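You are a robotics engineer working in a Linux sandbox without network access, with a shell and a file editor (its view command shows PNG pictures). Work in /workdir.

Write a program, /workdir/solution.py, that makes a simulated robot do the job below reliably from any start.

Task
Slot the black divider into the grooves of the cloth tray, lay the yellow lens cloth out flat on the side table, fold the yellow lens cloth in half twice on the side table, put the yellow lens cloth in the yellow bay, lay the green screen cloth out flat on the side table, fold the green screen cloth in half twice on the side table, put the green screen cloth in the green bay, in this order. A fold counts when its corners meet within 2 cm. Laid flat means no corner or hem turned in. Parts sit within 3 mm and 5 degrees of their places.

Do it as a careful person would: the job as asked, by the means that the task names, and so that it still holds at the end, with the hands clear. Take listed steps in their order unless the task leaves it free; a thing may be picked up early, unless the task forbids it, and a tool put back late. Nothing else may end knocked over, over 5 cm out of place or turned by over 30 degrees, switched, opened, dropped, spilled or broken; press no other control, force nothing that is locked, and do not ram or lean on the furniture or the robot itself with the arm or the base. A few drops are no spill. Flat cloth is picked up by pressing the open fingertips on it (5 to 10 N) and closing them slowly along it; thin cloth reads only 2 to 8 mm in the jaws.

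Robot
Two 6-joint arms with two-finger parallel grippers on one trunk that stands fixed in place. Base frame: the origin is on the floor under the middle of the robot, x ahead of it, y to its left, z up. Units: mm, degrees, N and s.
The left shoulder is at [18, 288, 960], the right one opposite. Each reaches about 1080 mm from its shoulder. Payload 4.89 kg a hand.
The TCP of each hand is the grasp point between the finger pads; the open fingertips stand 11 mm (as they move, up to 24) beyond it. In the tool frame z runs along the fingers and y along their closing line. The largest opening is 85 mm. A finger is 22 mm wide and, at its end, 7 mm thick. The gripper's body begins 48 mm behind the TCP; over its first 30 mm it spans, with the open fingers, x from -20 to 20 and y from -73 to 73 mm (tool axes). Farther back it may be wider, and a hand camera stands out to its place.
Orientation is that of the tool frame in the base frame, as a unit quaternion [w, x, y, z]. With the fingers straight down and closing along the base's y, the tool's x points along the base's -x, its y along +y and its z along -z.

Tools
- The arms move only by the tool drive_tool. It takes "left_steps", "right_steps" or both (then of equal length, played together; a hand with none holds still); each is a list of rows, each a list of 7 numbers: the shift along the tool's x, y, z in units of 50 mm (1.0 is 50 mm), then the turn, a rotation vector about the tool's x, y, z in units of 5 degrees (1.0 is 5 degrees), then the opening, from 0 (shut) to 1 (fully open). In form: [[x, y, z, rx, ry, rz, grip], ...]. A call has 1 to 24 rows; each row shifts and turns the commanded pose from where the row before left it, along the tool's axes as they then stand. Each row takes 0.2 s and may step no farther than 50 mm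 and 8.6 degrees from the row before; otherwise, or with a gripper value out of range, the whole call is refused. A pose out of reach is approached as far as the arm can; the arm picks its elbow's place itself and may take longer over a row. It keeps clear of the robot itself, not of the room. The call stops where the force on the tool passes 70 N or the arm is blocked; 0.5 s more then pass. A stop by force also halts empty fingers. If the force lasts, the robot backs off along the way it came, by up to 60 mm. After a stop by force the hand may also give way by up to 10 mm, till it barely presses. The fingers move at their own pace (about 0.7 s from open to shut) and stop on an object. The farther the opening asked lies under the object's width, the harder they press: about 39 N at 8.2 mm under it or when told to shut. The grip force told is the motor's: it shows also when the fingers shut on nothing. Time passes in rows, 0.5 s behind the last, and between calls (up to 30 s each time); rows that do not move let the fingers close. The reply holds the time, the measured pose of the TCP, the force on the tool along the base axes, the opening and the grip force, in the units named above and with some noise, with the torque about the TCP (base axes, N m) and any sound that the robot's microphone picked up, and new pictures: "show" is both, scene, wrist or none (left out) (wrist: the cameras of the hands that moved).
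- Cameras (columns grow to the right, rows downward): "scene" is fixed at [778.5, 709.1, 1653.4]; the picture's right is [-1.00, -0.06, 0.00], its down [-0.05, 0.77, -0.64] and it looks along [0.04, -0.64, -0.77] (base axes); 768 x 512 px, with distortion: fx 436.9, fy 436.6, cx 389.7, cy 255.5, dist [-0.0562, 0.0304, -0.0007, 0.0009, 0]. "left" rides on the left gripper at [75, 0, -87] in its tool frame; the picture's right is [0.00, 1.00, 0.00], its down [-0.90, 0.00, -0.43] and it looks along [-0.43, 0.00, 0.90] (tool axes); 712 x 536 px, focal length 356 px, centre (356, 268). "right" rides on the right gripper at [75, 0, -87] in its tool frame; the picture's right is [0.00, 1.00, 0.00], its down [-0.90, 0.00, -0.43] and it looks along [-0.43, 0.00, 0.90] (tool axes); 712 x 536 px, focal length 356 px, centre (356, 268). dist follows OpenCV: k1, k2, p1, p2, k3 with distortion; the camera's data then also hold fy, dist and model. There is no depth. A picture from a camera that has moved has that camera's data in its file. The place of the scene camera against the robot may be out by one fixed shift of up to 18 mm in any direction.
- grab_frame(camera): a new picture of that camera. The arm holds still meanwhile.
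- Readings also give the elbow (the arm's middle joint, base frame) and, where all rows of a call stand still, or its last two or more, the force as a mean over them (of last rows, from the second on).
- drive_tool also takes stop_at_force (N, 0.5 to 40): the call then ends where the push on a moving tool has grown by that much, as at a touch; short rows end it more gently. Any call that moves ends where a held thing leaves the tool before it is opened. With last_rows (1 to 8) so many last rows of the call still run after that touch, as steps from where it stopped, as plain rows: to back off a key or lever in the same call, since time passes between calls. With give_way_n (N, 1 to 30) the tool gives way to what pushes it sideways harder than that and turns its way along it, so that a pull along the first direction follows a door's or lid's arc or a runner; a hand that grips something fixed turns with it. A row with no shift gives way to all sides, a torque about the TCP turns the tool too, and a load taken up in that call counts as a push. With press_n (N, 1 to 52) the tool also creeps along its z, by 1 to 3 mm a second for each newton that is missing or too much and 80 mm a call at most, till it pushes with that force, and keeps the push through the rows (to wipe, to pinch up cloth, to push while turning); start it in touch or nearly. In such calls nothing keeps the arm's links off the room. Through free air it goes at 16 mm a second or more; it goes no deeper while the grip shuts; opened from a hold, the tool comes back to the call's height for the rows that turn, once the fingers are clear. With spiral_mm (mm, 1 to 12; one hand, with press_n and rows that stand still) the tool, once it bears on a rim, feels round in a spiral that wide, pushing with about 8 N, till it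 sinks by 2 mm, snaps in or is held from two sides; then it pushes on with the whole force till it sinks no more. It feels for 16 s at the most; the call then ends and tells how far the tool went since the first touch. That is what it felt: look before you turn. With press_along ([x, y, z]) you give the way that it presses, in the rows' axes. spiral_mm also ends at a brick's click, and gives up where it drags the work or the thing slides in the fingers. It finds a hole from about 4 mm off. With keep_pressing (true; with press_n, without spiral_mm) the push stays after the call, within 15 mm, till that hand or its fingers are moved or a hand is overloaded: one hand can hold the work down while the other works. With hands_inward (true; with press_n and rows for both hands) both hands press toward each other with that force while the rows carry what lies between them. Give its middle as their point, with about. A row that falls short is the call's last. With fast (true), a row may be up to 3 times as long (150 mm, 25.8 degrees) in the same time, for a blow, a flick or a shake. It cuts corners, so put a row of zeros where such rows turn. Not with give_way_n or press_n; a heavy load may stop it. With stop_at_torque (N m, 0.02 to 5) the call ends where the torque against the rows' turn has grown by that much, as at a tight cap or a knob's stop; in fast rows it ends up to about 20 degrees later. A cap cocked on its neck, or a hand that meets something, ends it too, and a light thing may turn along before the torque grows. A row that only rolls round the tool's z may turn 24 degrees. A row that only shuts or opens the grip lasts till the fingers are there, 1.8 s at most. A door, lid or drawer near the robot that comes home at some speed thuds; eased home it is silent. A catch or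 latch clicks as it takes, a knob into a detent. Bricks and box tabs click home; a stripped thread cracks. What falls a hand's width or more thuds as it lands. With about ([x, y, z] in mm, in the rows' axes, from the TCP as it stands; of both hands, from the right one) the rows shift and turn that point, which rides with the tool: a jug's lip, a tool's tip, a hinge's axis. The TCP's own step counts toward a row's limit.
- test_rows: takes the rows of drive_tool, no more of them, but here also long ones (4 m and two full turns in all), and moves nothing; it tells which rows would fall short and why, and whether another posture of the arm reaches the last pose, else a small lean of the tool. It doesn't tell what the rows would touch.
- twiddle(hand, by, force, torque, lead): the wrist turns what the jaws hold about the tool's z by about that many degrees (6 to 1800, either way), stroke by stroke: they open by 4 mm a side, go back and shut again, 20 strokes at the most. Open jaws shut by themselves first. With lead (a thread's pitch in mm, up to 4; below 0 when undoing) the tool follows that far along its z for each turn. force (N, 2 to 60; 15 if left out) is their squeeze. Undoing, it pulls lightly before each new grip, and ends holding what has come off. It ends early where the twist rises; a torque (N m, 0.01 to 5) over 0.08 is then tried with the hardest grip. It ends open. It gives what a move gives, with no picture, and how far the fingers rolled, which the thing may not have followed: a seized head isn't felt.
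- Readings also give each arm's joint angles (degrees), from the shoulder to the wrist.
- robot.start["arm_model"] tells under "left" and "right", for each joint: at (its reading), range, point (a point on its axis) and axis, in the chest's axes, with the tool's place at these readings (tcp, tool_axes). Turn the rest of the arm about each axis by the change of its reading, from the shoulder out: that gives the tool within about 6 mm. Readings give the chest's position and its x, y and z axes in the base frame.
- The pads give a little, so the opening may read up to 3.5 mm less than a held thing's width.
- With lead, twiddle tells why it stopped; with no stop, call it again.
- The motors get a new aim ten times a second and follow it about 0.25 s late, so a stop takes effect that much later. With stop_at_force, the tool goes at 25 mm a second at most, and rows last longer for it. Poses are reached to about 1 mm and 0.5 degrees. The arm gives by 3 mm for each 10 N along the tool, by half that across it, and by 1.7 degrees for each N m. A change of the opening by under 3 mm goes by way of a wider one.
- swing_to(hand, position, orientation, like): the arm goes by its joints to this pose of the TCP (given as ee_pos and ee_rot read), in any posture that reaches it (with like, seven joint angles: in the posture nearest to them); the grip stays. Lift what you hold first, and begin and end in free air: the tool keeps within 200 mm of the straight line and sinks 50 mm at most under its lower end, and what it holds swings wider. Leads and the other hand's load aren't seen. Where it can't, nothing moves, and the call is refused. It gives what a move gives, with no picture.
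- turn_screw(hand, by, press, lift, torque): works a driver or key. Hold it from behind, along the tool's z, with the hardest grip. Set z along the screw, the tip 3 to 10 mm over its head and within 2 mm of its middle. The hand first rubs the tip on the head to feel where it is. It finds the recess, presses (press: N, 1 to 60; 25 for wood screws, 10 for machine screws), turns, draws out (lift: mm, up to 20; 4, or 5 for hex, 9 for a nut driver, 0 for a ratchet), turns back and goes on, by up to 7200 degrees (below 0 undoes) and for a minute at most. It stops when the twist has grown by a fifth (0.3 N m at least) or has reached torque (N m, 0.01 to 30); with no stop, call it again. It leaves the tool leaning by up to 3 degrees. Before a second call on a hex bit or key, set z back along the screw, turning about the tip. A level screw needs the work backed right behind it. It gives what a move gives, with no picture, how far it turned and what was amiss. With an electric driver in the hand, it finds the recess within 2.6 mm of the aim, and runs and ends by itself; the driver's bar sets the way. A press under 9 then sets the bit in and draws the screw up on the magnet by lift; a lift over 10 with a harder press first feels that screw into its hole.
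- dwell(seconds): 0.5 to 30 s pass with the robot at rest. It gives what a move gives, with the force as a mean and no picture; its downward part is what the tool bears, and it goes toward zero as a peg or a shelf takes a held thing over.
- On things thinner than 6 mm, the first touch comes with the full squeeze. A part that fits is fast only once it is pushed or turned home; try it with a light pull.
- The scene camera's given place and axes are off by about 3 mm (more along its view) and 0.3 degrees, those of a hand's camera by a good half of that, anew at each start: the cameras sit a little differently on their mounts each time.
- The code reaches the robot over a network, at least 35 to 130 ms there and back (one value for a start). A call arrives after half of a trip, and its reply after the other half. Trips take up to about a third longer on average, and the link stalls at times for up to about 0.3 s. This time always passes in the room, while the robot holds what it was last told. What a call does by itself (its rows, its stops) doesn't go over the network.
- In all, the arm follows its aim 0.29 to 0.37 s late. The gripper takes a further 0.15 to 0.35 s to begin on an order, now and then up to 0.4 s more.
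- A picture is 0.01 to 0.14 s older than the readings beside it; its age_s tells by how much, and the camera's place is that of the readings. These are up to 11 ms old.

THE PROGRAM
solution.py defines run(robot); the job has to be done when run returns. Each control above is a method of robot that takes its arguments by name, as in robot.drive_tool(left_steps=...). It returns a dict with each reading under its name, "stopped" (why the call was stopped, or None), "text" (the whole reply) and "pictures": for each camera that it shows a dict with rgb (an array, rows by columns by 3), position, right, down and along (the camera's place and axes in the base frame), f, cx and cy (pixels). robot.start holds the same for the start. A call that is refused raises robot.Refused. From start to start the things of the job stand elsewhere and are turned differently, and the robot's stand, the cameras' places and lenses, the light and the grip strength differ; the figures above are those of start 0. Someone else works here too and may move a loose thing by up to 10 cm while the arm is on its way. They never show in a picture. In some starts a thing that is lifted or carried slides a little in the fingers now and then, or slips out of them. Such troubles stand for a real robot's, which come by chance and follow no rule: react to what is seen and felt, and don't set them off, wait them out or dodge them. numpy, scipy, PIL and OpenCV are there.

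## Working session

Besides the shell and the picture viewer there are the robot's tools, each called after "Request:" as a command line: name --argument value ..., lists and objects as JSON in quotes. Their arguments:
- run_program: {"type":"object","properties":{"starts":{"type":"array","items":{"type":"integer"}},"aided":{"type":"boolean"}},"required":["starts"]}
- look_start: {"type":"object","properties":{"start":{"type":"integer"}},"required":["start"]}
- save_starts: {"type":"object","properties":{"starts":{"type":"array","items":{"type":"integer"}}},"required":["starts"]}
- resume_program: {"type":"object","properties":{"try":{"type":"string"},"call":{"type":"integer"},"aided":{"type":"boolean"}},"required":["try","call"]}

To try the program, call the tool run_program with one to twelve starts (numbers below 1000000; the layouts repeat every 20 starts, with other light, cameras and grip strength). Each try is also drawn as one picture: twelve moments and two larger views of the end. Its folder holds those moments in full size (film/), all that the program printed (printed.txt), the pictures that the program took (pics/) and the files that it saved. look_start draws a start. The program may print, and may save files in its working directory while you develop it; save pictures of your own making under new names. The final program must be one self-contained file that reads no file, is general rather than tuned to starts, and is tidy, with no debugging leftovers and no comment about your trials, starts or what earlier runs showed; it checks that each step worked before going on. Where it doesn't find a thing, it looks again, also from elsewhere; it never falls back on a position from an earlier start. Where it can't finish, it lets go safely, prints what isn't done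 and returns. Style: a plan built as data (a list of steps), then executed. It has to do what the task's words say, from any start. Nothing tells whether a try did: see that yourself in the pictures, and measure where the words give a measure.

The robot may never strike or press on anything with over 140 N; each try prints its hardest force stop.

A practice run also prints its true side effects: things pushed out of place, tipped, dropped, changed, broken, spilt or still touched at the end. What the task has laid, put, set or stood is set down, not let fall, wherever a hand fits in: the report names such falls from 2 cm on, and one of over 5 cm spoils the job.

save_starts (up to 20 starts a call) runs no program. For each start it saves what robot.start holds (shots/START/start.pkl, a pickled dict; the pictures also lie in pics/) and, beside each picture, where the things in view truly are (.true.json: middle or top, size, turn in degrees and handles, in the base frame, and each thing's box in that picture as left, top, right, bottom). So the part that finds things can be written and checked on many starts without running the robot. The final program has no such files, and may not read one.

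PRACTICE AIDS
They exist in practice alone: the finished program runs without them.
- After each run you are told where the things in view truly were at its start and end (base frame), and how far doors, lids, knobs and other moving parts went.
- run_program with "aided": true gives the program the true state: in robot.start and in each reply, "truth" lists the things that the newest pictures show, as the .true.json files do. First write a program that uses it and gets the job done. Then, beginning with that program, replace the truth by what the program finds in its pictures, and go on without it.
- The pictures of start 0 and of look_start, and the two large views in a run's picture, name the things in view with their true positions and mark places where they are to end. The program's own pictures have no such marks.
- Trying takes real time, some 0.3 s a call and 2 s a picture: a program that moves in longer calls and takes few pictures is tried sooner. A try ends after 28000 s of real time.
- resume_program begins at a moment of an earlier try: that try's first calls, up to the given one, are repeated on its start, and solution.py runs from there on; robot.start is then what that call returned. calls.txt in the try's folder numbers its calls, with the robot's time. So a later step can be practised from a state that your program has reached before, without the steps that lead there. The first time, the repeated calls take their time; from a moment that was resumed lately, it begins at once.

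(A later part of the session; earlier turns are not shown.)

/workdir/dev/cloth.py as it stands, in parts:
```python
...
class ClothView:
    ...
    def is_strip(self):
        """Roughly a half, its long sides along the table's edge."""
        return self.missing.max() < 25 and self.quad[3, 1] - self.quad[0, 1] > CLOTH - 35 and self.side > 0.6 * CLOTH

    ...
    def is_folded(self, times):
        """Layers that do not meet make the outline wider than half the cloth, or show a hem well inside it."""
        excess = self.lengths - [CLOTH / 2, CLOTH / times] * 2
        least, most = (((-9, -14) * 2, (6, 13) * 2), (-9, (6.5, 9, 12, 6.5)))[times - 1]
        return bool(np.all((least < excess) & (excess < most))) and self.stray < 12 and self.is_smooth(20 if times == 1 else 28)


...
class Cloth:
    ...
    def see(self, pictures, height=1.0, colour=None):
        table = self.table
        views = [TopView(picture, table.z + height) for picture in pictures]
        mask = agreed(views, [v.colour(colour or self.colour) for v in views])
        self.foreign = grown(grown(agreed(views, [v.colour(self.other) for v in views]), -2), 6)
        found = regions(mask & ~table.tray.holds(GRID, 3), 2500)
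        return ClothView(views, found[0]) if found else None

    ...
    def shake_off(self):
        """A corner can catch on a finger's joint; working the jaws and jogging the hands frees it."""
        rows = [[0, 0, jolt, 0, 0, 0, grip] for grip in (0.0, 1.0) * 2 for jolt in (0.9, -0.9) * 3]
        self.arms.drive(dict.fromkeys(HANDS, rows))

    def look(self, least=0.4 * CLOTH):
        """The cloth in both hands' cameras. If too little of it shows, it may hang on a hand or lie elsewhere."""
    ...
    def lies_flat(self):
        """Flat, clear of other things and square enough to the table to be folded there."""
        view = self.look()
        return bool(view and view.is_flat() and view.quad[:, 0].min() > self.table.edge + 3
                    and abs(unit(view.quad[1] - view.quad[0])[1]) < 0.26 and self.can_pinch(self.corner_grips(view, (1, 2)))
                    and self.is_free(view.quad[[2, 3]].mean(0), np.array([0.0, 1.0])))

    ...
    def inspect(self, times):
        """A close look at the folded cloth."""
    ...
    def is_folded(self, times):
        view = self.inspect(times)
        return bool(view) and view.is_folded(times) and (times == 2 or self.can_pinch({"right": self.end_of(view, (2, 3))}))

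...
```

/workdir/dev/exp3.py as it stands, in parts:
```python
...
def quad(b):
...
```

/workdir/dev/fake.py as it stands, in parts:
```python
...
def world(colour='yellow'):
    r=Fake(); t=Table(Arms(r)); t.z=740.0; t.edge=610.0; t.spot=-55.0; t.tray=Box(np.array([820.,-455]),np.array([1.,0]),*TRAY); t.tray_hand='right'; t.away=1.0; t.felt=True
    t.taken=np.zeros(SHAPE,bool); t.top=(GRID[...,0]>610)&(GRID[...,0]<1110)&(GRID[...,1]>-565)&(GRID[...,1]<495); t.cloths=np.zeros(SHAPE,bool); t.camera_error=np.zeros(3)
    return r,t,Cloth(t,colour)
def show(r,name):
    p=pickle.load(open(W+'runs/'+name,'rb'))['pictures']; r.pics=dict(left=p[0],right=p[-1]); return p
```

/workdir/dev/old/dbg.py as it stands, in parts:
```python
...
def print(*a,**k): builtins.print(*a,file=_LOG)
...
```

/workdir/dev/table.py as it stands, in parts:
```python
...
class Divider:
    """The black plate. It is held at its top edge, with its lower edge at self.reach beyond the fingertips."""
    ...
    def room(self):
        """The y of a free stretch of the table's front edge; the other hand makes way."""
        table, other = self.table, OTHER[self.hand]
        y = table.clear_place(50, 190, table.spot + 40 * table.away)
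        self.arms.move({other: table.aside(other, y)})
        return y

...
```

```bash
cd /workdir; sed -n 880,1200p solution.py
```

```text
# ---------------------------------------------------------------- seeing cloth

CLOTH = 243.0
Grip = namedtuple("Grip", "edge out yaw")  # a point of the outline, the way out of the cloth there, and the hand's yaw


class Corner:
    """A point of a cloth's outline, with how little it looks like one of the four sewn corners."""

    def __init__(self, view, index):
        border = view.border
        self.sides = [np.roll(border, -index, 0), np.roll(border[::-1], index + 1, 0)]
        lines = [fit_line(side[6:32]) for side in self.sides]
        self.hems = [way for _, way in lines]
        self.out = -unit(self.hems[0] + self.hems[1])
        near = np.vstack([side[:12] for side in self.sides])
        self.at = near[np.argmax(near @ self.out)]
        apex = crossing(*lines)
        blunt = min(norm(near - apex).min(), 30.0)
        if blunt < 5:
            self.at = (apex + self.at) / 2
        angle = np.degrees(np.arccos(np.clip(self.hems[0] @ self.hems[1], -1, 1)))
        straight = min(map(self.straight_run, self.sides))
        self.flaw = (max(abs(angle - 90) - 6, 0) / 8 + max(blunt - 3, 0) / 2 + max(50 - straight, 0) / 20
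                     + max(view.creased(patch(self.at - 26 * self.out, self.out, 40, 60), 95) - 1.2, 0))

    def grip(self, near):
        return Grip(self.at, self.out, jaw_yaw(self.out, near))

    @staticmethod
    def straight_run(side):
        for length in range(20, 60, 5):
            run = side[4:length]
            if np.abs((run - run[0]) @ across(unit(run[-1] - run[0]))).max() > 1.5 + 0.018 * length:
                break
        return length - 5


class ClothView:
    """One cloth as it lies on the table, seen from above."""

    def __init__(self, views, region):
        self.region, self.border = region, outline(region)
        self.side = np.sqrt(cv2.contourArea(self.border.astype(np.float32)))
        self.middle = self.border.mean(0)
        self.core = grown(region, -4)
        shades = [np.log(cv2.GaussianBlur(v.rgb.astype(np.float32).sum(2), (0, 0), 1.3) + 20) for v in views]
        seen = [grown(v.seen, -4) for v in views]
        self.creases = 100 * sum(np.hypot(*np.gradient(s)) * ok for s, ok in zip(shades, seen)) / np.maximum(sum(seen), 1)
        self.corners = [Corner(self, index) for index in self.sharp_points()]
        self.quad = quad = fit_quad(self.border)
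        self.lengths = norm(np.roll(quad, -1, 0) - quad)
        self.tips = np.array([self.border[np.argmin(norm(self.border - corner))] for corner in quad])
        self.missing = norm(self.tips - quad)
        self.outs = [unit(unit(quad[k] - quad[k - 1]) + unit(quad[k] - quad[k - 3])) for k in range(4)]
        self.stray = max(abs(cv2.pointPolygonTest(quad.astype(np.float32), tuple(p), True)) for p in self.border[::3])

    def creased(self, points, percentile):
        creases = self.creases[cell(points)][self.core[cell(points)]]
        return float(np.percentile(creases, percentile)) if len(creases) > 20 else 10.0

    def sharp_points(self):
        a, b = np.roll(self.border, 18, 0) - self.border, np.roll(self.border, -18, 0) - self.border
        angles = np.degrees(np.arctan2(b[:, 0] * a[:, 1] - b[:, 1] * a[:, 0], (a * b).sum(1))) % 360
        found = []
        for index in np.argsort(angles):
            if angles[index] < 145 and all(abs(wrap(index - other, len(angles))) > 22 for other in found):
                found.append(index)
        return found

    def is_sheet(self):
        """Spread out, though perhaps not to its very corners."""
        return self.side > CLOTH - 16 and self.lengths.min() > CLOTH - 32 and self.missing.max() < 45

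    def is_flat(self):
        return self.side > CLOTH - 10 and self.lengths.min() > CLOTH - 14 and self.missing.max() < 7.5 and self.stray < 7.5

    def is_strip(self):
        """Roughly a half, its long sides along the table's edge."""
        return self.missing.max() < 25 and self.quad[3, 1] - self.quad[0, 1] > CLOTH - 35 and self.side > 0.6 * CLOTH

    def is_smooth(self, margin):
        """No hem or sharp wrinkle shows farther than the margin from the outline."""
        return (self.creases[grown(self.region, -margin)] > 4).sum() < self.side ** 2 / 750

    def is_folded(self, times):
        """Layers that do not meet make the outline wider than half the cloth, or show a hem well inside it."""
        excess = self.lengths - [CLOTH / 2, CLOTH / times] * 2
        least, most = (((-9, -14) * 2, (6, 13) * 2), (-9, (6.5, 9, 12, 6.5)))[times - 1]
        return bool(np.all((least < excess) & (excess < most))) and self.stray < 12 and self.is_smooth(20 if times == 1 else 28)


# ---------------------------------------------------------------- handling cloth

OPENING, BITE, TILT = 46.0, 9.0, 3.0  # a pinch: the jaws' opening, how far one finger starts off the hem, and their tilt
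PEEL = -1.5  # tilted the other way, a pinch takes only the upper layer
OVERHANG, SCOOP = 30.0, 58.0  # a packet is clamped where it juts over the table's edge, with the tool leaning so far


class Cloth:
    """The work on one cloth. Each check leaves the view that the next piece of work starts from."""

    def __init__(self, table, colour):
        self.table, self.arms, self.colour = table, table.arms, colour
        self.at = table.at
        self.dice = np.random.default_rng(0)
        self.other = next(name for name in COLOURS if name != colour)
        self.foreign = np.zeros(SHAPE, bool)
        self.view = self.bare = None
        self.best, self.mends, self.clearings, self.searches, self.bunched = 0.0, 0, 0, 0, []
        self.folds = 0

    def see(self, pictures, height=1.0, colour=None):
        table = self.table
        views = [TopView(picture, table.z + height) for picture in pictures]
        mask = agreed(views, [v.colour(colour or self.colour) for v in views])
        self.foreign = grown(grown(agreed(views, [v.colour(self.other) for v in views]), -2), 6)
        found = regions(mask & ~table.tray.holds(GRID, 3), 2500)
        return ClothView(views, found[0]) if found else None

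    def look_at(self, place):
        table = self.table
        poses = {h: self.at(h, (min(place[0], table.edge + 142), place[1] + SIDE[h] * 110), 310, 0) for h in HANDS}
        pictures = self.arms.pictures(poses, gaps=dict.fromkeys(HANDS, FULL_GAP))
        table.note([TopView(picture, table.z) for picture in pictures])
        return self.see(pictures)

    def shake_off(self):
        """A corner can catch on a finger's joint; working the jaws and jogging the hands frees it."""
        rows = [[0, 0, jolt, 0, 0, 0, grip] for grip in (0.0, 1.0) * 2 for jolt in (0.9, -0.9) * 3]
        self.arms.drive(dict.fromkeys(HANDS, rows))

    def look(self, least=0.4 * CLOTH):
        """The cloth in both hands' cameras. If too little of it shows, it may hang on a hand or lie elsewhere."""
        table = self.table
        self.view = self.look_at((table.edge + 142, table.spot))
        if self.view is None or self.view.side < least:
            self.shake_off()
            self.view = self.look_at((table.edge + 142, table.spot))
        if self.view is None:
            self.view = next(filter(None, map(self.see, table.overviews())), None)
        if self.view and abs(self.view.middle[1] - table.spot) > 150:
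            self.view = self.look_at((self.view.middle[0], np.clip(self.view.middle[1], table.spot - 150, table.spot + 150)))
        return self.view

    def peek(self, hand, place):
        view = self.see(self.arms.pictures({hand: self.at(hand, place, 230, 0)}, gaps={hand: FULL_GAP}))
        if view is None:
            raise Setback(f"the {self.colour} cloth is not in view")
        return view

    def is_free(self, edge, out):
        """Whether the fingers find only this cloth and the bare table around this point of the outline."""
        finger, jaws = patch(edge + 15 * out, out, 16, 26), patch(edge - 11 * out, out, 68, 28)
        return finger[:, 0].max() > self.table.edge + 8 and not (
            (self.table.taken | self.foreign)[cell(jaws)].any() or self.table.tray.holds(jaws, 14).any())

    # -- single moves

    def pinch_poses(self, hand, grip, opening=OPENING, tilt=TILT):
        middle = grip.edge + grip.out * (BITE - opening / 2)
        return [self.at(hand, middle, height, grip.yaw, level_jaws=True, lean=-tilt * grip.out) for height in (70, 4)]

    def can_pinch(self, grips):
        return all(self.is_free(grip.edge, grip.out) and None not in self.pinch_poses(h, grip) for h, grip in grips.items())

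    def work_jaws(self, outs, first, last, press):
        """Change the opening while pressing on the table, so that the inner finger stays where it is."""
        rows, count = {}, 11
        for hand, out in outs.items():
            shift = self.arms.measured(hand)[1].T @ np.append(out, 0) * (last - first) / 2 / count / 50
            gaps = np.linspace(first, last, count + 1)[1:] / FULL_GAP
            rows[hand] = [[*map(float, shift), 0, 0, 0, float(gap)] for gap in gaps] + [[0.0] * 6 + [last / FULL_GAP]]
        self.arms.fingers(dict.fromkeys(outs, [first] * 3), press_n=press)
        self.arms.drive(rows, press_n=press)

    def pinch(self, grips, opening=OPENING, tilt=TILT):
        """One finger pins the cloth; the other starts just off its edge and slides up to the first. Tells whether that caught it."""
        arms, self.view = self.arms, None
        poses = {h: self.pinch_poses(h, grip, opening, tilt) for h, grip in grips.items()}
        idle = {h: self.table.aside(h) for h in HANDS if h not in grips and not arms.holds(h)}
        arms.move({**{h: poses[h][0] for h in grips}, **idle}, {h: poses[h][1] for h in grips}, gaps=dict.fromkeys(grips, opening))
        self.work_jaws({h: grip.out for h, grip in grips.items()}, opening, 0.0, 7)
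        arms.move({h: arms.shifted(h, 20 * UP) for h in grips}, step=8)
        return all(map(arms.holds, grips))

    def grasp(self, grips, *how):
        if not self.pinch(grips, *how):
            raise Setback("the pinch missed the cloth")

    def iron(self, grips, stroke=66.0, top=0.0):
        """A pinch played backward: one finger pins the cloth, the other strokes it out to the hem."""
        arms, self.view = self.arms, None
        poses = {h: [self.at(h, grip.edge, top + height, grip.yaw, level_jaws=True, lean=2 * grip.out) for height in (45, 5)]
                 for h, grip in grips.items()}
        arms.move(*({h: poses[h][k] for h in grips} for k in (0, 1)), gaps=dict.fromkeys(grips, 0.0))
        self.set_down({h: grip.out for h, grip in grips.items()}, stroke)

    def set_down(self, outs, stroke, sweep=0.0):
        """Open the jaws on the table; the inner finger pins the cloth, so that nothing is dragged along."""
        arms = self.arms
        self.work_jaws(outs, 0.0, stroke, 6)
        path = ((0, 9), (sweep, 9), (sweep, 60)) if sweep else ((0, 60),)
        arms.move(*({h: arms.shifted(h, [*(aside * out), rise]) for h, out in outs.items()} for aside, rise in path), step=20)

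    def handle(self, view):
        """The point of a heap that is nearest to its middle and has nothing else beneath it."""
        table, points = self.table, GRID[view.core]
        crowded = grown(table.taken | ~grown(view.region, 2) & self.foreign, 45)[view.core]
        costs = norm(points - points.mean(0)) + 500 * crowded + 5000 * table.tray.holds(points, 45)
        return points[np.argmin(costs)] if costs.min() < 5000 else None

    def carry_heap(self, middle, goal):
        """Take a cloth by its middle and let it down at another place."""
        arms, table, self.view = self.arms, self.table, None
        hand = "left" if middle[1] > table.spot + 50 else "right"
        yaw = table.tray_yaw() if table.tray.holds(middle) else 0.0
        arms.move({hand: self.at(hand, middle, 150, yaw), OTHER[hand]: table.aside(OTHER[hand])},
                  {hand: self.at(hand, middle, 62, yaw)}, gaps={hand: 60.0})
        arms.touch(hand, self.at(hand, middle, -10, yaw), force=5)
        arms.fingers({hand: np.linspace(60, 0, 12)}, press_n=7)
        arms.move({hand: self.at(hand, middle, 290, yaw)}, {hand: self.at(hand, goal, 290, 0)}, step=30, holding=[hand], rest=2)
        arms.move({hand: self.at(hand, goal, 60, 0)}, step=25, holding=[hand])
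        arms.touch(hand, self.at(hand, goal, 15, 0))
        table.let_go({hand: np.zeros(2)})

    def fetch(self, view):
        """Bring the cloth to the work spot, from the table or out of the tray."""
        place = view and self.handle(view)
        self.carry_heap(self.find_in_tray() if place is None else place, (self.table.edge + 130, self.table.spot))

    # -- from a heap to a sheet

    def pick_up(self, view, folded):
        """Take the heap by the point that looks most like a free corner; the ends of a whole diagonal are sure to be corners.

        After it has hung bunched, the choice is left more to chance, and a small pinch takes only the upper layers.
        """
        def doubt(corner):
            return (min(corner.flaw, 9) + self.dice.uniform(0, 2 + 3 * len(self.bunched))
                    + max(corner.at[0] - self.table.edge - 300, 0) / 8 - 8 * (norm(view.border - corner.at).max() > 1.2 * CLOTH)
                    + 10 * any(norm(corner.at - held) < 70 for held in self.bunched[-1:]) + folded * norm(corner.at - view.quad[0]))
        for corner in sorted(view.corners, key=doubt):
            for hand in HANDS if corner.at[1] > self.table.spot else HANDS[::-1]:
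                grip = corner.grip(0)
                if self.can_pinch({hand: grip}):
                    self.grasp({hand: grip}, 40.0, PEEL if folded else TILT)
                    return hand
        self.fetch(view)
        raise Setback("no edge of the cloth was free")

    def trail(self, hand):
        """Hang the cloth from one hand, then draw it out along the table."""
        arms, table, side = self.arms, self.table, SIDE[hand]
        x, start, tip = table.edge + 140, table.spot - side * 160, arms.tip(hand)
        arms.move({hand: self.at(hand, (min(tip[0], x + 50), tip[1]), 220, arms.yaw(hand))},
                  {hand: self.at(hand, (x, start), 335, 0)}, step=38, holding=[hand], rest=2)
        arms.move({hand: self.at(hand, (x, start + side * 285), 60, 0)},
                  {hand: self.at(hand, (x, start + side * 335), 35, 0, lean=(0, -side * 15))}, step=28, holding=[hand])

    def both(self, ahead, height, width, yaws):
        """The hands side by side over the work spot, so far beyond the table's front edge."""
        table = self.table
        middle = table.spot - table.away * max(width / 2 - 120, 0)
        return {h: self.at(h, (table.edge + ahead, middle + SIDE[h] * width / 2), height, yaws[h]) for h in HANDS}

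    def level_yaws(self):
        """The hands' yaws once the line between them is turned parallel to the table's edge."""
        turn = wrap(90 - heading(self.arms.tip("left") - self.arms.tip("right")))
        return {h: wrap(self.arms.yaw(h) + turn) for h in HANDS}

    def stretch(self, yaws, least):
        """Lift the cloth and part the hands till it is taut; gives the width at which it hangs easy."""
        arms = self.arms
        width = np.clip(norm(arms.tip("left") - arms.tip("right")) - 20, least, 250)
        arms.move(self.both(80, CLOTH + 4, width, yaws), step=35, holding=HANDS)
        arms.move(self.both(80, CLOTH + 4, 1.35 * CLOTH, yaws), step=2.5, stop_at_force=1.5, holding=HANDS)
        return norm(arms.tip("left") - arms.tip("right")) - 10

    def drape(self, width, yaws, end, low, turn=0):
        """Draw the cloth that hangs between the hands over the table's front edge onto the table."""
        path = [(-18, CLOTH + 4, 0), (-18, 120, 0), (end - 70, 35, 0.45), (end, low, 1)]
        self.arms.move(*(self.both(ahead, height, width, {h: yaws[h] + SIDE[h] * turn * share for h in HANDS})
                         for ahead, height, share in path), step=26, holding=HANDS)

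    @staticmethod
    def hem_yaws(places):
        """The yaws at which the jaws close across the line between two places, cameras outward."""
        turn = wrap(heading(places["left"] - places["right"]) - 90)
        return {h: turn - SIDE[h] * 90 for h in HANDS}

    def lay_down(self, width=None):
        """Lay the cloth down from two neighbouring corners."""
        yaws = {h: np.copysign(90, yaw) for h, yaw in self.level_yaws().items()}
        if width is None:
            width = self.stretch(yaws, 160)
        else:
            self.arms.move(self.both(80, CLOTH + 4, width, yaws), step=35, holding=HANDS)
        self.drape(width, yaws, CLOTH, 4, 45)
        self.table.let_go({h: 50 * toward(SIDE[h] * 45) for h in HANDS})

    def open_up(self, view, folded):
        """Hand the cloth on from tip to tip till the hands have two neighbouring corners, and lay it down from them."""
        arms, table = self.arms, self.table
        holder, worst, opening = self.pick_up(view, folded), 0.0, 38.0
        self.trail(holder)
        for _ in range(6):
            hand, held = OTHER[holder], arms.tip(holder)[:2]
            corners = self.peek(hand, (table.edge + 125, table.spot + SIDE[hand] * 60)).corners
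            reach = {c: norm(c.at - held) / CLOTH for c in corners
                     if SIDE[hand] * (c.at - held)[1] > 60 and self.can_pinch({hand: c.grip(0)})}
            tip = max(reach, key=reach.get, default=None)
            if tip is None or reach[tip] < 0.62:
                self.bunched.append(held)
                raise Setback("the cloth hangs bunched")
            diagonal = reach[tip] > 1.1
            neighbours = [c for c in reach if 0.6 + 0.02 * min(c.flaw, 4) < reach[c] < 1.03 and c.flaw < max(worst, 2.5 * diagonal)]
            if neighbours:
                corner = min(neighbours, key=lambda c: c.flaw + c.at[0] / 15)
                yaw = np.clip(self.hem_yaws({hand: corner.at, holder: held})[hand], -90, 90)
```

```bash
cd /workdir; sed -n 1200,1523p solution.py
```

```text
                yaw = np.clip(self.hem_yaws({hand: corner.at, holder: held})[hand], -90, 90)
                if self.pinch({hand: corner.grip(yaw)}, opening):
                    self.lay_down()
                    self.bunched = []
                    return
                opening = OPENING
            elif self.pinch({hand: tip.grip(0)}):
                yaws = {h: SIDE[h] * 80 for h in HANDS} if diagonal else self.level_yaws()
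                width = self.stretch(yaws, 215 if diagonal else 140)
                self.drape(width, yaws, 220 if diagonal else 238, 4)
                table.let_go({holder: np.zeros(2)})
                holder, worst = hand, 9.0 if width > CLOTH else 4.0
        raise Setback("no two neighbouring corners were found")

    def hem_ends(self, view):
        """Grips on two corners with one straight hem between them, if the view shows any; the near hem is best."""
        pairs, shortest = [], 160 if view.side > 180 else CLOTH - 20
        if view.is_sheet() and view.missing[[0, 3]].max() < 22:
            pairs.append((-1.0, [(view.tips[k], view.outs[k]) for k in (0, 3)]))
        for a, b in itertools.combinations(view.corners, 2):
            length, way = norm(b.at - a.at), unit(b.at - a.at)
            aligned = min(max(hem @ way for hem in a.hems), max(-hem @ way for hem in b.hems))
            if shortest < length < CLOTH + 14 and aligned > 0.9 and max(a.flaw, b.flaw) < (4 if view.side < 222 else 9):
                cost = a.flaw + b.flaw + abs(length - CLOTH) / 8 + 3 * abs(way[0]) + (a.at[0] + b.at[0]) / 70
                pairs.append((cost, [(c.at, c.out) for c in (a, b)]))
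        for _, ends in sorted(pairs, key=lambda pair: pair[0]):
            ends = dict(zip(HANDS, sorted(ends, key=lambda end: -end[0][1])))
            yaws = self.hem_yaws({h: edge for h, (edge, _) in ends.items()})
            grips = {h: Grip(edge, out, jaw_yaw(out, yaws[h])) for h, (edge, out) in ends.items()}
            if abs(yaws["left"] + 90) < 65 and max(abs(grip.yaw) for grip in grips.values()) < 152 and self.can_pinch(grips):
                return grips
        return None

    def corner_grips(self, view, corners, inside=(0, 0, 0, 0)):
        """Grips at corners of a sheet: the left hand for the left ones, the camera outward."""
        hands, yaws = ("right", "right", "left", "left"), (135, 45, -45, -135)
        return {hands[k]: Grip(view.quad[k] - inside[k] * view.outs[k], view.outs[k], jaw_yaw(view.outs[k], yaws[k])) for k in corners}

    def make_room(self):
        """Move the other cloth back toward the tray if it reaches into the work spot."""
        table = self.table
        self.clearings += 1
        view = self.see(next(table.overviews()), colour=self.other)
        place = view and self.handle(view)
        if place is not None and (table.away * (view.border[:, 1] - table.spot)).max() > -150:
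            self.carry_heap(place, table.tray.middle + (0, table.away * 160))

    def lay_out(self):
        """One round toward a flat cloth: fetch it, open it up, lay it anew by a hem, or stroke out its corners."""
        table, view = self.table, self.view or self.look()
        best, mends, folds, self.best, self.mends, self.folds = self.best, self.mends, self.folds, 0.0, 0, 0
        self.searches = 0 if view else self.searches + 1
        if self.searches > 7:
            raise Hopeless(f"the {self.colour} cloth is lost")
        if view is None:
            self.fetch(None)
            return
        curled = [k for k in range(4) if view.missing[k] > 6]
        if view.is_sheet() and view.side > CLOTH - 13 and curled and mends % 3 < 2:
            self.best, self.mends = best, mends + 1
            self.iron(self.corner_grips(view, curled, np.minimum(2 * view.missing + 24, 60)))
            return
        near = self.corner_grips(view, (0, 3), view.missing)
        if folds == 1 and view.is_strip() and self.can_pinch(near):
            self.grasp(near, 40.0, PEEL)
            self.lay_down()
            return
        hopeful = 0.75 * CLOTH < view.side > best + 5 or view.is_sheet() and mends < 15
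        grips = self.hem_ends(view) if hopeful else None
        if grips:
            self.best, self.mends = max(best, view.side), mends + 3 - mends % 3
            self.grasp(grips)
            self.lay_down(norm(self.arms.tip("left") - self.arms.tip("right")) + 2)
        else:
            intruding = self.foreign & ~table.tray.holds(GRID, 30) & (abs(GRID[..., 1] - table.spot) < 140)
            if intruding.sum() > 1000 and self.clearings < 3:
                self.make_room()
                view = self.look() or view
            self.open_up(view, folds == 2)

    def lies_flat(self):
        """Flat, clear of other things and square enough to the table to be folded there."""
        view = self.look()
        return bool(view and view.is_flat() and view.quad[:, 0].min() > self.table.edge + 3
                    and abs(unit(view.quad[1] - view.quad[0])[1]) < 0.26 and self.can_pinch(self.corner_grips(view, (1, 2)))
                    and self.is_free(view.quad[[2, 3]].mean(0), np.array([0.0, 1.0])))

    # -- folding

    def arch(self, starts, ends, peak, last, angles):
        """Carry the held edge along part of a half ellipse; starts and ends give each hand's place and yaw."""
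        stages = []
        for angle in np.radians(angles):
            share, height = (1 - np.cos(angle)) / 2, last + (peak - last) * np.sin(angle)
            stages.append({h: self.at(h, p + share * (ends[h][0] - p), height, yaw + share * wrap(ends[h][1] - yaw))
                           for h, (p, yaw) in starts.items()})
        return stages

    def slid(self, picture, tip, out):
        """How far a corner of the lower layer has moved from where its tip was."""
        points = GRID[grown(TopView(picture, self.table.z + 1).colour(self.colour), -1) & (norm(GRID - tip) < 50)]
        if len(points) < 200:
            return np.zeros(2)
        shift = points[points @ out > (points @ out).max() - 2].mean(0) + 2.5 * out - tip
        return shift if 4 < norm(shift) < 45 else np.zeros(2)

    def fold_toward(self):
        """Both hands bring the far corners onto the near ones; the lower layer is left showing at the end to be taken next."""
        arms, view, opening = self.arms, self.view, 38.0
        near = self.corner_grips(view, (3, 0), [opening - BITE] * 4)
        self.grasp(self.corner_grips(view, (2, 1)), opening)
        if min(map(arms.gap, HANDS)) < 1.2:
            raise Setback("a corner is barely held")
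        self.folds = 1
        starts = {h: (arms.tip(h)[:2], arms.yaw(h)) for h in HANDS}
        ends = {h: (grip.edge + (1, -4.5), grip.yaw) for h, grip in near.items()}
        *stages, last = self.arch(starts, ends, 80, 7, np.arange(24, 145, 20))
        pictures = arms.pictures(last, *stages, step=18, holding=HANDS)
        shifts = [self.slid(picture, view.tips[k], view.outs[k]) for picture, k in zip(pictures, (3, 0))]
        ends = {h: (ends[h][0] + (shift[0], np.mean(shifts, 0)[1]), ends[h][1]) for h, shift in zip(HANDS, shifts)}
        arms.move(*self.arch(starts, ends, 80, 9, (162, 180)), step=12, holding=HANDS)
        self.set_down({h: grip.out for h, grip in near.items()}, opening + 6)
        half = self.look(0.6 * CLOTH)
        if half and half.is_strip() and half.quad[:, 0].min() > self.table.edge - 10:
            self.iron(self.corner_grips(half, (0, 3), [52] * 4), 64.0, 3)
            self.look(0.6 * CLOTH)

    @staticmethod
    def end_of(view, corners):
        """A grip halfway between two corners of a folded cloth."""
        edge = view.quad[list(corners)].mean(0)
        out = unit(edge - view.quad.mean(0))
        return Grip(edge, out, jaw_yaw(out, 0))

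    def fold_across(self):
        """One hand takes both layers at the middle of the left end and lays them on the right end."""
        arms, hand, grip, goal = self.arms, "right", self.end_of(self.view, (2, 3)), self.end_of(self.view, (0, 1)).edge
        self.grasp({hand: grip})
        short = OPENING - BITE + (5 if arms.gap(hand) < 4 else -2)  # a thin pinch leaves more cloth beyond the fingers
        start, end = (arms.tip(hand)[:2], grip.yaw), (goal + short * grip.out, grip.yaw)
        self.folds = 2
        arms.move(*self.arch({hand: start}, {hand: end}, 72, 14, np.arange(20, 181, 20)), step=18, holding=[hand])
        self.set_down({hand: -grip.out}, OPENING + 6, 45)
        for inside in (52, 66):
            packet = self.inspect(2)
            if packet is None or packet.lengths.max() > 0.65 * CLOTH or packet.is_folded(2) and packet.is_smooth(18):
                break
            end = self.end_of(packet, (0, 1))
            self.iron({hand: end._replace(edge=end.edge - inside * end.out)}, inside + 12, 7)

    def inspect(self, times):
        """A close look at the folded cloth."""
        table = self.table
        place = np.array([table.edge + 100, table.spot - 60 * (times - 1)])
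        for higher in (0, 60):
            self.view = self.see([table.close_look("right", place, 160 + higher, 0)], 3.5 * times)
            if self.view is None or norm(self.view.middle + (15, 0) - place) < 45:
                break
            place = self.view.middle + (15, 0)
        return self.view

    def is_folded(self, times):
        view = self.inspect(times)
        return bool(view) and view.is_folded(times) and (times == 2 or self.can_pinch({"right": self.end_of(view, (2, 3))}))

    # -- stowing

    def push_to_edge(self, view):
        """Slide the packet a little over the table's front edge; gives its four corners' place, but for the droop, and its diagonal."""
        arms, table, hand = self.arms, self.table, "right"
        for _ in range(4):
            far, way = view.quad[[1, 2]].mean(0), unit(view.quad[1] + view.quad[2] - view.quad[0] - view.quad[3])
            corners = view.quad[1] - (CLOTH / 2 - 2) * way
            push = corners[0] - table.edge + OVERHANG
            if push < 6:
                return corners, unit(way + across(way))
            arms.move(*({hand: self.at(hand, far + (24, 0), height, 0)} for height in (60, 2)), gaps={hand: 56.0})
            arms.fingers({hand: [56.0] * 2}, press_n=3)
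            arms.move({hand: arms.shifted(hand, (far[0] + 10 - push - arms.tip(hand)[0], 0, 0))}, step=8, press_n=3)
            arms.move({hand: arms.shifted(hand, (6, 0, 40))}, step=20)
            view = self.peek(hand, (table.edge + 45, far[1]))
        raise Setback("the packet does not slide to the table's edge")

    def take_packet(self, corners, inward):
        """The lower finger rises along the table's side and gathers the drooping layers; the packet is lifted by its four corners."""
        arms, table, hand, yaw = self.arms, self.table, "right", jaw_yaw(inward, 135)
        lower = corners + inward * (table.edge - 12.5 - corners[0]) / inward[0] + (0, 8)
        place = lower + 33 * inward

        def scoop(back, height):
            return {hand: self.at(hand, place - back * inward, height, yaw, lean=SCOOP * inward)}
        arms.move(scoop(90, 90), scoop(70, -7), gaps={hand: FULL_GAP})
        arms.move(scoop(0, -7), step=16)
        arms.move(scoop(0, 24), step=6)
        arms.fingers({hand: [55.0, 25.0, 0.0]})
        above = place + (45, 0)
        arms.move(scoop(-10, 60), {hand: self.at(hand, above, 210, yaw)}, step=20, holding=[hand])
        picture = arms.pictures({"left": self.at("left", above + (0, 320), 230, -90)}, gaps={"left": FULL_GAP}, holding=[hand])[0]
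        if TopView(picture, table.z).colour(self.colour)[cell(patch(above - (0, 15), toward(0), 220, 130))].sum() > 150:
            raise Setback("not all layers are in the jaws")

    def lay_in_bay(self):
        """Draw the hanging packet in over one corner of the bay and along its diagonal; stroke it if its hems stand up."""
        arms, hand, bay = self.arms, "right", self.table.bay(self.colour)
        ahead = bay.way * np.sign(bay.way[0])
        way, middle = -unit(ahead + across(ahead)), bay.middle + 6 * ahead
        trailing = 12 if self.colour == "yellow" else 0

        def over(along, height):
            return {hand: self.at(hand, middle + along * way, height, jaw_yaw(way, 135), lean=-trailing * way)}
        arms.move(over(-148, 190), step=30, rest=1, holding=[hand])
        arms.move(over(-108, 100), over(-41, 66), over(33, FLOOR + 12), step=12, holding=[hand])
        arms.fingers({hand: 22.0})
        arms.move(over(44, FLOOR + 17), over(70, FLOOR + 17), over(70, 120), step=12)
        packet = self.packet_in_bay()
        if packet and not packet.is_smooth(19):
            start = bay.middle + (32 + min((packet.middle - bay.middle) @ way, 0)) * way
            self.iron({hand: Grip(start, way, jaw_yaw(way, 135))}, 52.0, FLOOR + 4)

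    def stow(self):
        table, view, self.view = self.table, self.view, None
        empty = TopView(table.sight_tray(), table.z + FLOOR)
        self.bare = self.bare or np.median(empty.grain()[table.bay(self.colour).holds(GRID, -20)])
        self.take_packet(*self.push_to_edge(view))
        self.lay_in_bay()

    def in_tray(self, picture):
        """Where the cloth shows inside the tray; on a floor of its own colour it shows by its weave."""
        table = self.table
        view, bay = TopView(picture, table.z + FLOOR + 6), table.bay(self.colour)
        grain, bare = view.grain(), self.bare or 255
        weave = np.percentile(grain[bay.holds(GRID, -20)], 60)
        floor = bay.holds(GRID, 10) & (grain <= max(0.45 * bare + 0.55 * weave, 1.35 * bare))
        found = regions(grown(view.colour(self.colour) & view.seen & table.tray.holds(GRID) & ~floor, 2), 2500)
        found = found and regions(grown(found[0], -16), 200)
        return grown(found[0], 10) if found else None

    def find_in_tray(self):
        """A place to take the cloth by, well clear of the tray's walls."""
        table = self.table
        region = self.in_tray(table.over_tray())
        if region is None:
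            raise Setback(f"the {self.colour} cloth is not in view")
        middle = GRID[region].mean(0)
        bay = min(map(table.bay, COLOURS), key=lambda bay: norm(bay.middle - middle))
        return bay.middle + unit(middle - bay.middle) * min(norm(middle - bay.middle), 25)

    def packet_in_bay(self):
        """The cloth, if it lies in its bay as a small square and nothing of it leans on a wall or on the divider."""
        table, bay = self.table, self.table.bay(self.colour)
        picture = table.over_tray()
        floor, region = TopView(picture, table.z + FLOOR), self.in_tray(picture)
        if region is None or (floor.colour(self.colour) & floor.seen & bay.holds(GRID, 40) & ~bay.holds(GRID, 10)).sum() > 400:
            return None
        box = Box.around(GRID[region])
        sized = CLOTH / 2 - 8 < box.width and box.length < CLOTH / 2 + 35 and box.length + box.width < CLOTH + 49
        if sized and region.sum() > 0.73 * box.length * box.width and bay.holds(box.middle):
            return ClothView([TopView(picture, table.z + FLOOR + 6)], region)
        return None

    def is_stowed(self):
        packet = self.packet_in_bay()
        return bool(packet) and packet.is_smooth(26)


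# ---------------------------------------------------------------- the plan

TIME_LIMIT = 6000.0  # seconds
Step = namedtuple("Step", "what act done tries needs_last", defaults=(False,))


def plan(table):
    """The steps of the job, and those that tidy up whether or not the job got done."""
    divider = Divider(table)
    stand = Stand(table, divider)
    job = [Step("find the table and the tray", table.survey, lambda: table.felt, 3),
           Step("slot the divider into the tray", divider.slot, divider.seated, 16),
           Step("slide the divider's stand out of the way", stand.park, stand.is_parked, 4)]
    for colour in ("yellow", "green"):
        cloth = Cloth(table, colour)
        job += [Step(f"lay the {colour} cloth out flat", cloth.lay_out, cloth.lies_flat, 90),
                Step(f"fold the {colour} cloth in half", cloth.fold_toward, partial(cloth.is_folded, 1), 24, True),
                Step(f"fold the {colour} cloth in half again", cloth.fold_across, partial(cloth.is_folded, 2), 20, True),
                Step(f"put the {colour} cloth in the {colour} bay", cloth.stow, cloth.is_stowed, 8, True)]
    tidying = [Step("slide the divider's stand back", stand.put_back, stand.is_back, 4),
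               Step("take the hands clear", table.withdraw, table.hands_clear, 2)]
    return job, tidying


def carry_out(steps, table, deadline):
    """Do and check each step; after a failure go back to the last step whose result still holds. Gives what is left."""
    def guarded(call):
        try:
            return call()
        except (Setback, table.arms.robot.Refused) as trouble:
            print(f"Setback: {trouble}.")
            if call != table.free_hands:
                guarded(table.free_hands)
            return False

    index, tries = 0, Counter()
    while index < len(steps) and tries[index] < steps[index].tries and table.arms.now["clock"] < deadline:
        tries[index] += 1
        try:
            guarded(steps[index].act)
        except Hopeless as reason:
            print(f"Giving up: {reason}.")
            break
        if guarded(steps[index].done):
            print(f"Done after {table.arms.now['clock']:.0f} s: {steps[index].what}.")
            index += 1
            continue
        while steps[index].needs_last and not guarded(steps[index - 1].done):
            index -= 1
    return steps[index:]


def run(robot):
    table = Table(Arms(robot))
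    job, tidying = plan(table)
    left = carry_out(job, table, TIME_LIMIT)
    if table.felt:
        left += [rest for step in tidying for rest in carry_out([step], table, np.inf)]
    print("Not done: " + "; ".join(step.what for step in left) if left else "All steps are done and checked.")
```

```bash
cd /workdir; ls runs | tail -15; ls runs/032_start872 | head -60; cat > dev/f2.py <<'E'
exec(open('/workdir/dev/fake.py').read())
def tr(f,*a):
    try: return f(*a)
    except Setback as e: print('SB',f.__name__,e)
r,t,c=world(); c.shake_off(); print('shake ok')
d=Divider(t); print('room',d.room())
for f in sorted(glob.glob(W+'runs/032_start872/*half.pkl'))[:2]:
    for col in ('yellow','green'):
        r,t,c=world(col); t.spot=-62.; show(r,f.split('runs/')[1]); v=c.inspect(1)
        if v is None or not v.is_strip(): continue
        print(f,col,v.is_strip(),v.side)
        c.folds=1; c.view=v; n=r.n['clock']; tr(c.lay_out); print('undo',r.n['clock']-n)
        flat=[x for x in sorted(glob.glob(W+'runs/032_start872/*look.pkl')) if x<f]
        for x in flat[::-1]:
            show(r,x.split('runs/')[1]); 
            if c.lies_flat(): break
        show(r,f.split('runs/')[1]); n=r.n['clock']; tr(c.fold_toward); print('fold',r.n['clock']-n, c.is_folded(1)); tr(c.fold_across)
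print('END')
E
python dev/f2.py
```

```text
030_start866
030_start867
031_start858
032_start868
032_start869
032_start870
032_start871
032_start872
032_start873
032_start874
032_start875
032_start876
032_start877
032_start878
032_start879
calls.txt
d03_edger_872.jpg
d04_look_872.png
d05_look_872.png
d06_peek_872.png
d07_look_872.png
d08_peek_872.png
d09_look_872.png
d10_peek_872.png
d11_peek_872.png
d12_look_872.png
d13_look_872.png
d14_half_872.png
d15_half_872.png
d16_quarter_872.png
d17_quarter_872.png
d18_peek_872.png
d19_scoopr_872.jpg
d20_clampr_872.jpg
d21_hang_872.jpg
d22_bay_872.jpg
d23_look_872.png
d24_peek_872.png
d25_peek_872.png
d26_look_872.png
d27_peek_872.png
d28_peek_872.png
d29_look_872.png
d30_peek_872.png
d31_peek_872.png
d32_look_872.png
d33_peek_872.png
d34_peek_872.png
d35_look_872.png
d36_look_872.png
d37_half_872.png
d38_half_872.png
d39_quarter_872.png
d40_quarter_872.png
d41_quarter_872.png
d42_peek_872.png
d43_scoopr_872.jpg
d44_clampr_872.jpg
d45_hang_872.jpg
d46_bay_872.jpg
d47_look_872.png
d48_peek_872.png
d49_peek_872.png
d50_look_872.png
d51_peek_872.png
d52_peek_872.png
d53_look_872.png
d54_half_872.png
d55_half_872.png
d56_look_872.png
d57_peek_872.png
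d58_peek_872.png
d59_peek_872.png
d60_look_872.png
d61_peek_872.png
shake ok
room -15.0
END
```

```bash
cd /workdir; ls runs/032_start872 | grep pkl | head -70 | tr '\n' ' '; ls runs/*/ | grep -c half.pkl; ls runs/03*/*half*.pkl | head -20
```

```text
v12_look.pkl v13_look.pkl v14_half.pkl v15_half.pkl v16_quarter.pkl v17_quarter.pkl v22_bay.pkl v36_look.pkl v37_half.pkl v38_half.pkl v39_quarter.pkl v40_quarter.pkl v41_quarter.pkl v46_bay.pkl v53_look.pkl v54_half.pkl v55_half.pkl v67_look.pkl v68_look.pkl v69_look.pkl v70_look.pkl 469
runs/030_start856/v22_half.pkl
runs/030_start856/v23_half.pkl
runs/030_start856/v28_half.pkl
runs/030_start856/v29_half.pkl
runs/030_start856/v31_half.pkl
runs/030_start856/v33_half.pkl
runs/030_start856/v38_half.pkl
runs/030_start856/v39_half.pkl
runs/030_start856/v47_half.pkl
runs/030_start856/v60_half.pkl
runs/030_start856/v61_half.pkl
runs/030_start856/v63_half.pkl
runs/030_start856/v65_half.pkl
runs/030_start857/v08_half.pkl
runs/030_start857/v10_half.pkl
runs/030_start857/v12_half.pkl
runs/030_start857/v18_half.pkl
runs/030_start857/v19_half.pkl
runs/030_start857/v26_half.pkl
runs/030_start857/v27_half.pkl
```

```bash
cd /workdir; cat > dev/f3.py <<'E'
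exec(open('/workdir/dev/fake.py').read())
for f in sorted(glob.glob(W+'runs/032_start87[12]/*half.pkl')):
    for col in ('yellow','green'):
        r,t,c=world(col); t.spot=-62.; p=show(r,f.split('runs/')[1]); v=c.inspect(1)
        print(f[-26:],col,len(p),None if v is None else (round(v.side),v.is_strip(),v.missing.round(),v.quad.round().tolist()))
E
python dev/f3.py
```

```text
/032_start871/v15_half.pkl yellow 2 (142, np.False_, array([1., 1., 5., 1.]), [[623.0, -84.0], [743.0, -135.0], [752.0, 54.0], [631.0, 59.0]])
/032_start871/v15_half.pkl green 2 None
/032_start871/v16_half.pkl yellow 2 (144, np.False_, array([1., 0., 5., 1.]), [[622.0, -88.0], [741.0, -139.0], [751.0, 54.0], [628.0, 59.0]])
/032_start871/v16_half.pkl green 2 None
/032_start871/v34_half.pkl yellow 2 None
/032_start871/v34_half.pkl green 2 (150, np.False_, array([1., 3., 8., 3.]), [[644.0, -95.0], [766.0, -147.0], [775.0, 61.0], [654.0, 63.0]])
/032_start871/v35_half.pkl yellow 1 None
/032_start871/v35_half.pkl green 1 (169, np.True_, array([6., 1., 2., 3.]), [[641.0, -173.0], [762.0, -179.0], [773.0, 64.0], [655.0, 64.0]])
/032_start871/v53_half.pkl yellow 2 None
/032_start871/v53_half.pkl green 2 (149, np.False_, array([0., 0., 4., 5.]), [[627.0, -86.0], [751.0, -139.0], [747.0, 66.0], [623.0, 68.0]])
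/032_start871/v54_half.pkl yellow 1 None
/032_start871/v54_half.pkl green 1 (170, np.True_, array([4., 1., 0., 5.]), [[629.0, -172.0], [749.0, -173.0], [746.0, 71.0], [626.0, 67.0]])
/032_start872/v14_half.pkl yellow 2 (140, np.False_, array([ 1.,  2.,  1., 13.]), [[634.0, -96.0], [761.0, -150.0], [763.0, 36.0], [645.0, 43.0]])
/032_start872/v14_half.pkl green 2 None
/032_start872/v15_half.pkl yellow 2 (138, np.False_, array([ 0.,  2.,  1., 17.]), [[634.0, -90.0], [759.0, -144.0], [763.0, 34.0], [640.0, 43.0]])
/032_start872/v15_half.pkl green 2 None
/032_start872/v37_half.pkl yellow 2 None
/032_start872/v37_half.pkl green 2 (150, np.False_, array([ 5.,  7.,  5., 19.]), [[636.0, -96.0], [760.0, -149.0], [758.0, 71.0], [643.0, 70.0]])
/032_start872/v38_half.pkl yellow 2 None
/032_start872/v38_half.pkl green 2 (144, np.False_, array([0., 2., 6., 8.]), [[620.0, -87.0], [736.0, -135.0], [759.0, 55.0], [638.0, 66.0]])
/032_start872/v54_half.pkl yellow 2 None
/032_start872/v54_half.pkl green 2 (132, np.False_, array([4., 1., 2., 5.]), [[584.0, -72.0], [706.0, -125.0], [751.0, 14.0], [634.0, 48.0]])
/032_start872/v55_half.pkl yellow 2 None
/032_start872/v55_half.pkl green 2 (134, np.False_, array([0., 1., 2., 1.]), [[587.0, -76.0], [708.0, -127.0], [753.0, 10.0], [634.0, 50.0]])
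```

```bash
cd /workdir; cat > dev/f2.py <<'E'
exec(open('/workdir/dev/fake.py').read())
def tr(f,*a):
    try: return f(*a)
    except Setback as e: print('SB',f.__name__,e)
n=0;k=0
for f in sorted(glob.glob(W+'runs/032_start*/*half.pkl'))[::3]:
    for col in ('yellow','green'):
        r,t,c=world(col); t.spot=-62.; p=show(r,f.split('runs/')[1])
        if len(p)<2: continue
        v=c.see(p)
        if v is not None and abs(v.middle[1]+62)<80: print(f[-26:],col,round(v.side),v.is_strip(),v.missing.round())
r,t,c=world('green'); t.spot=-62.
show(r,'032_start872/v36_look.pkl'); print(c.lies_flat())
show(r,'032_start872/v37_half.pkl'); n=r.n['clock']; tr(c.fold_toward); print('fold',r.n['clock']-n)
show(r,'032_start871/v35_half.pkl'); print(c.is_folded(1)); n=r.n['clock']; tr(c.fold_across); print('across',r.n['clock']-n)
c.inspect(1); c.folds=1; n=r.n['clock']; tr(c.lay_out); print('undo',r.n['clock']-n)
print('END')
E
python dev/f2.py
```

```text
/032_start868/v08_half.pkl yellow 175 True [ 7.  1.  2. 11.]
/032_start869/v12_half.pkl yellow 173 True [ 2.  2.  1. 17.]
/032_start869/v30_half.pkl yellow 173 True [2. 0. 0. 2.]
/032_start870/v10_half.pkl yellow 171 True [3. 1. 2. 2.]
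/032_start870/v28_half.pkl yellow 166 True [ 2.  3.  4. 11.]
/032_start870/v39_half.pkl yellow 170 True [8. 2. 2. 2.]
/032_start871/v34_half.pkl green 169 True [6. 0. 7. 2.]
/032_start872/v37_half.pkl green 168 True [ 1.  5.  4. 18.]
/032_start872/v55_half.pkl green 170 True [9. 8. 3. 8.]
/032_start873/v41_half.pkl green 169 True [2. 1. 5. 9.]
/032_start873/v60_half.pkl green 173 True [2. 0. 8. 8.]
/032_start874/v38_half.pkl yellow 163 True [ 3.  2.  6. 14.]
/032_start876/v13_half.pkl yellow 172 True [3. 1. 2. 1.]
/032_start876/v40_half.pkl yellow 175 True [ 3.  1.  2. 17.]
/032_start876/v60_half.pkl yellow 174 True [1. 3. 4. 6.]
/032_start877/v20_half.pkl yellow 153 True [2. 1. 4. 4.]
/032_start877/v70_half.pkl yellow 176 True [ 2.  2.  2. 10.]
/032_start878/v17_half.pkl yellow 174 True [ 5.  2.  5. 13.]
/032_start878/v29_half.pkl yellow 172 True [4. 0. 7. 4.]
/032_start878/v45_half.pkl green 172 True [9. 1. 6. 1.]
/032_start879/v28_half.pkl yellow 174 True [4. 1. 6. 5.]
/032_start879/v51_half.pkl yellow 174 True [3. 1. 5. 1.]
/032_start879/v74_half.pkl green 172 True [ 8.  1.  6. 13.]
True
fold 38.9
True
across 21.999999999999993
undo 33.999999999999986
END
```

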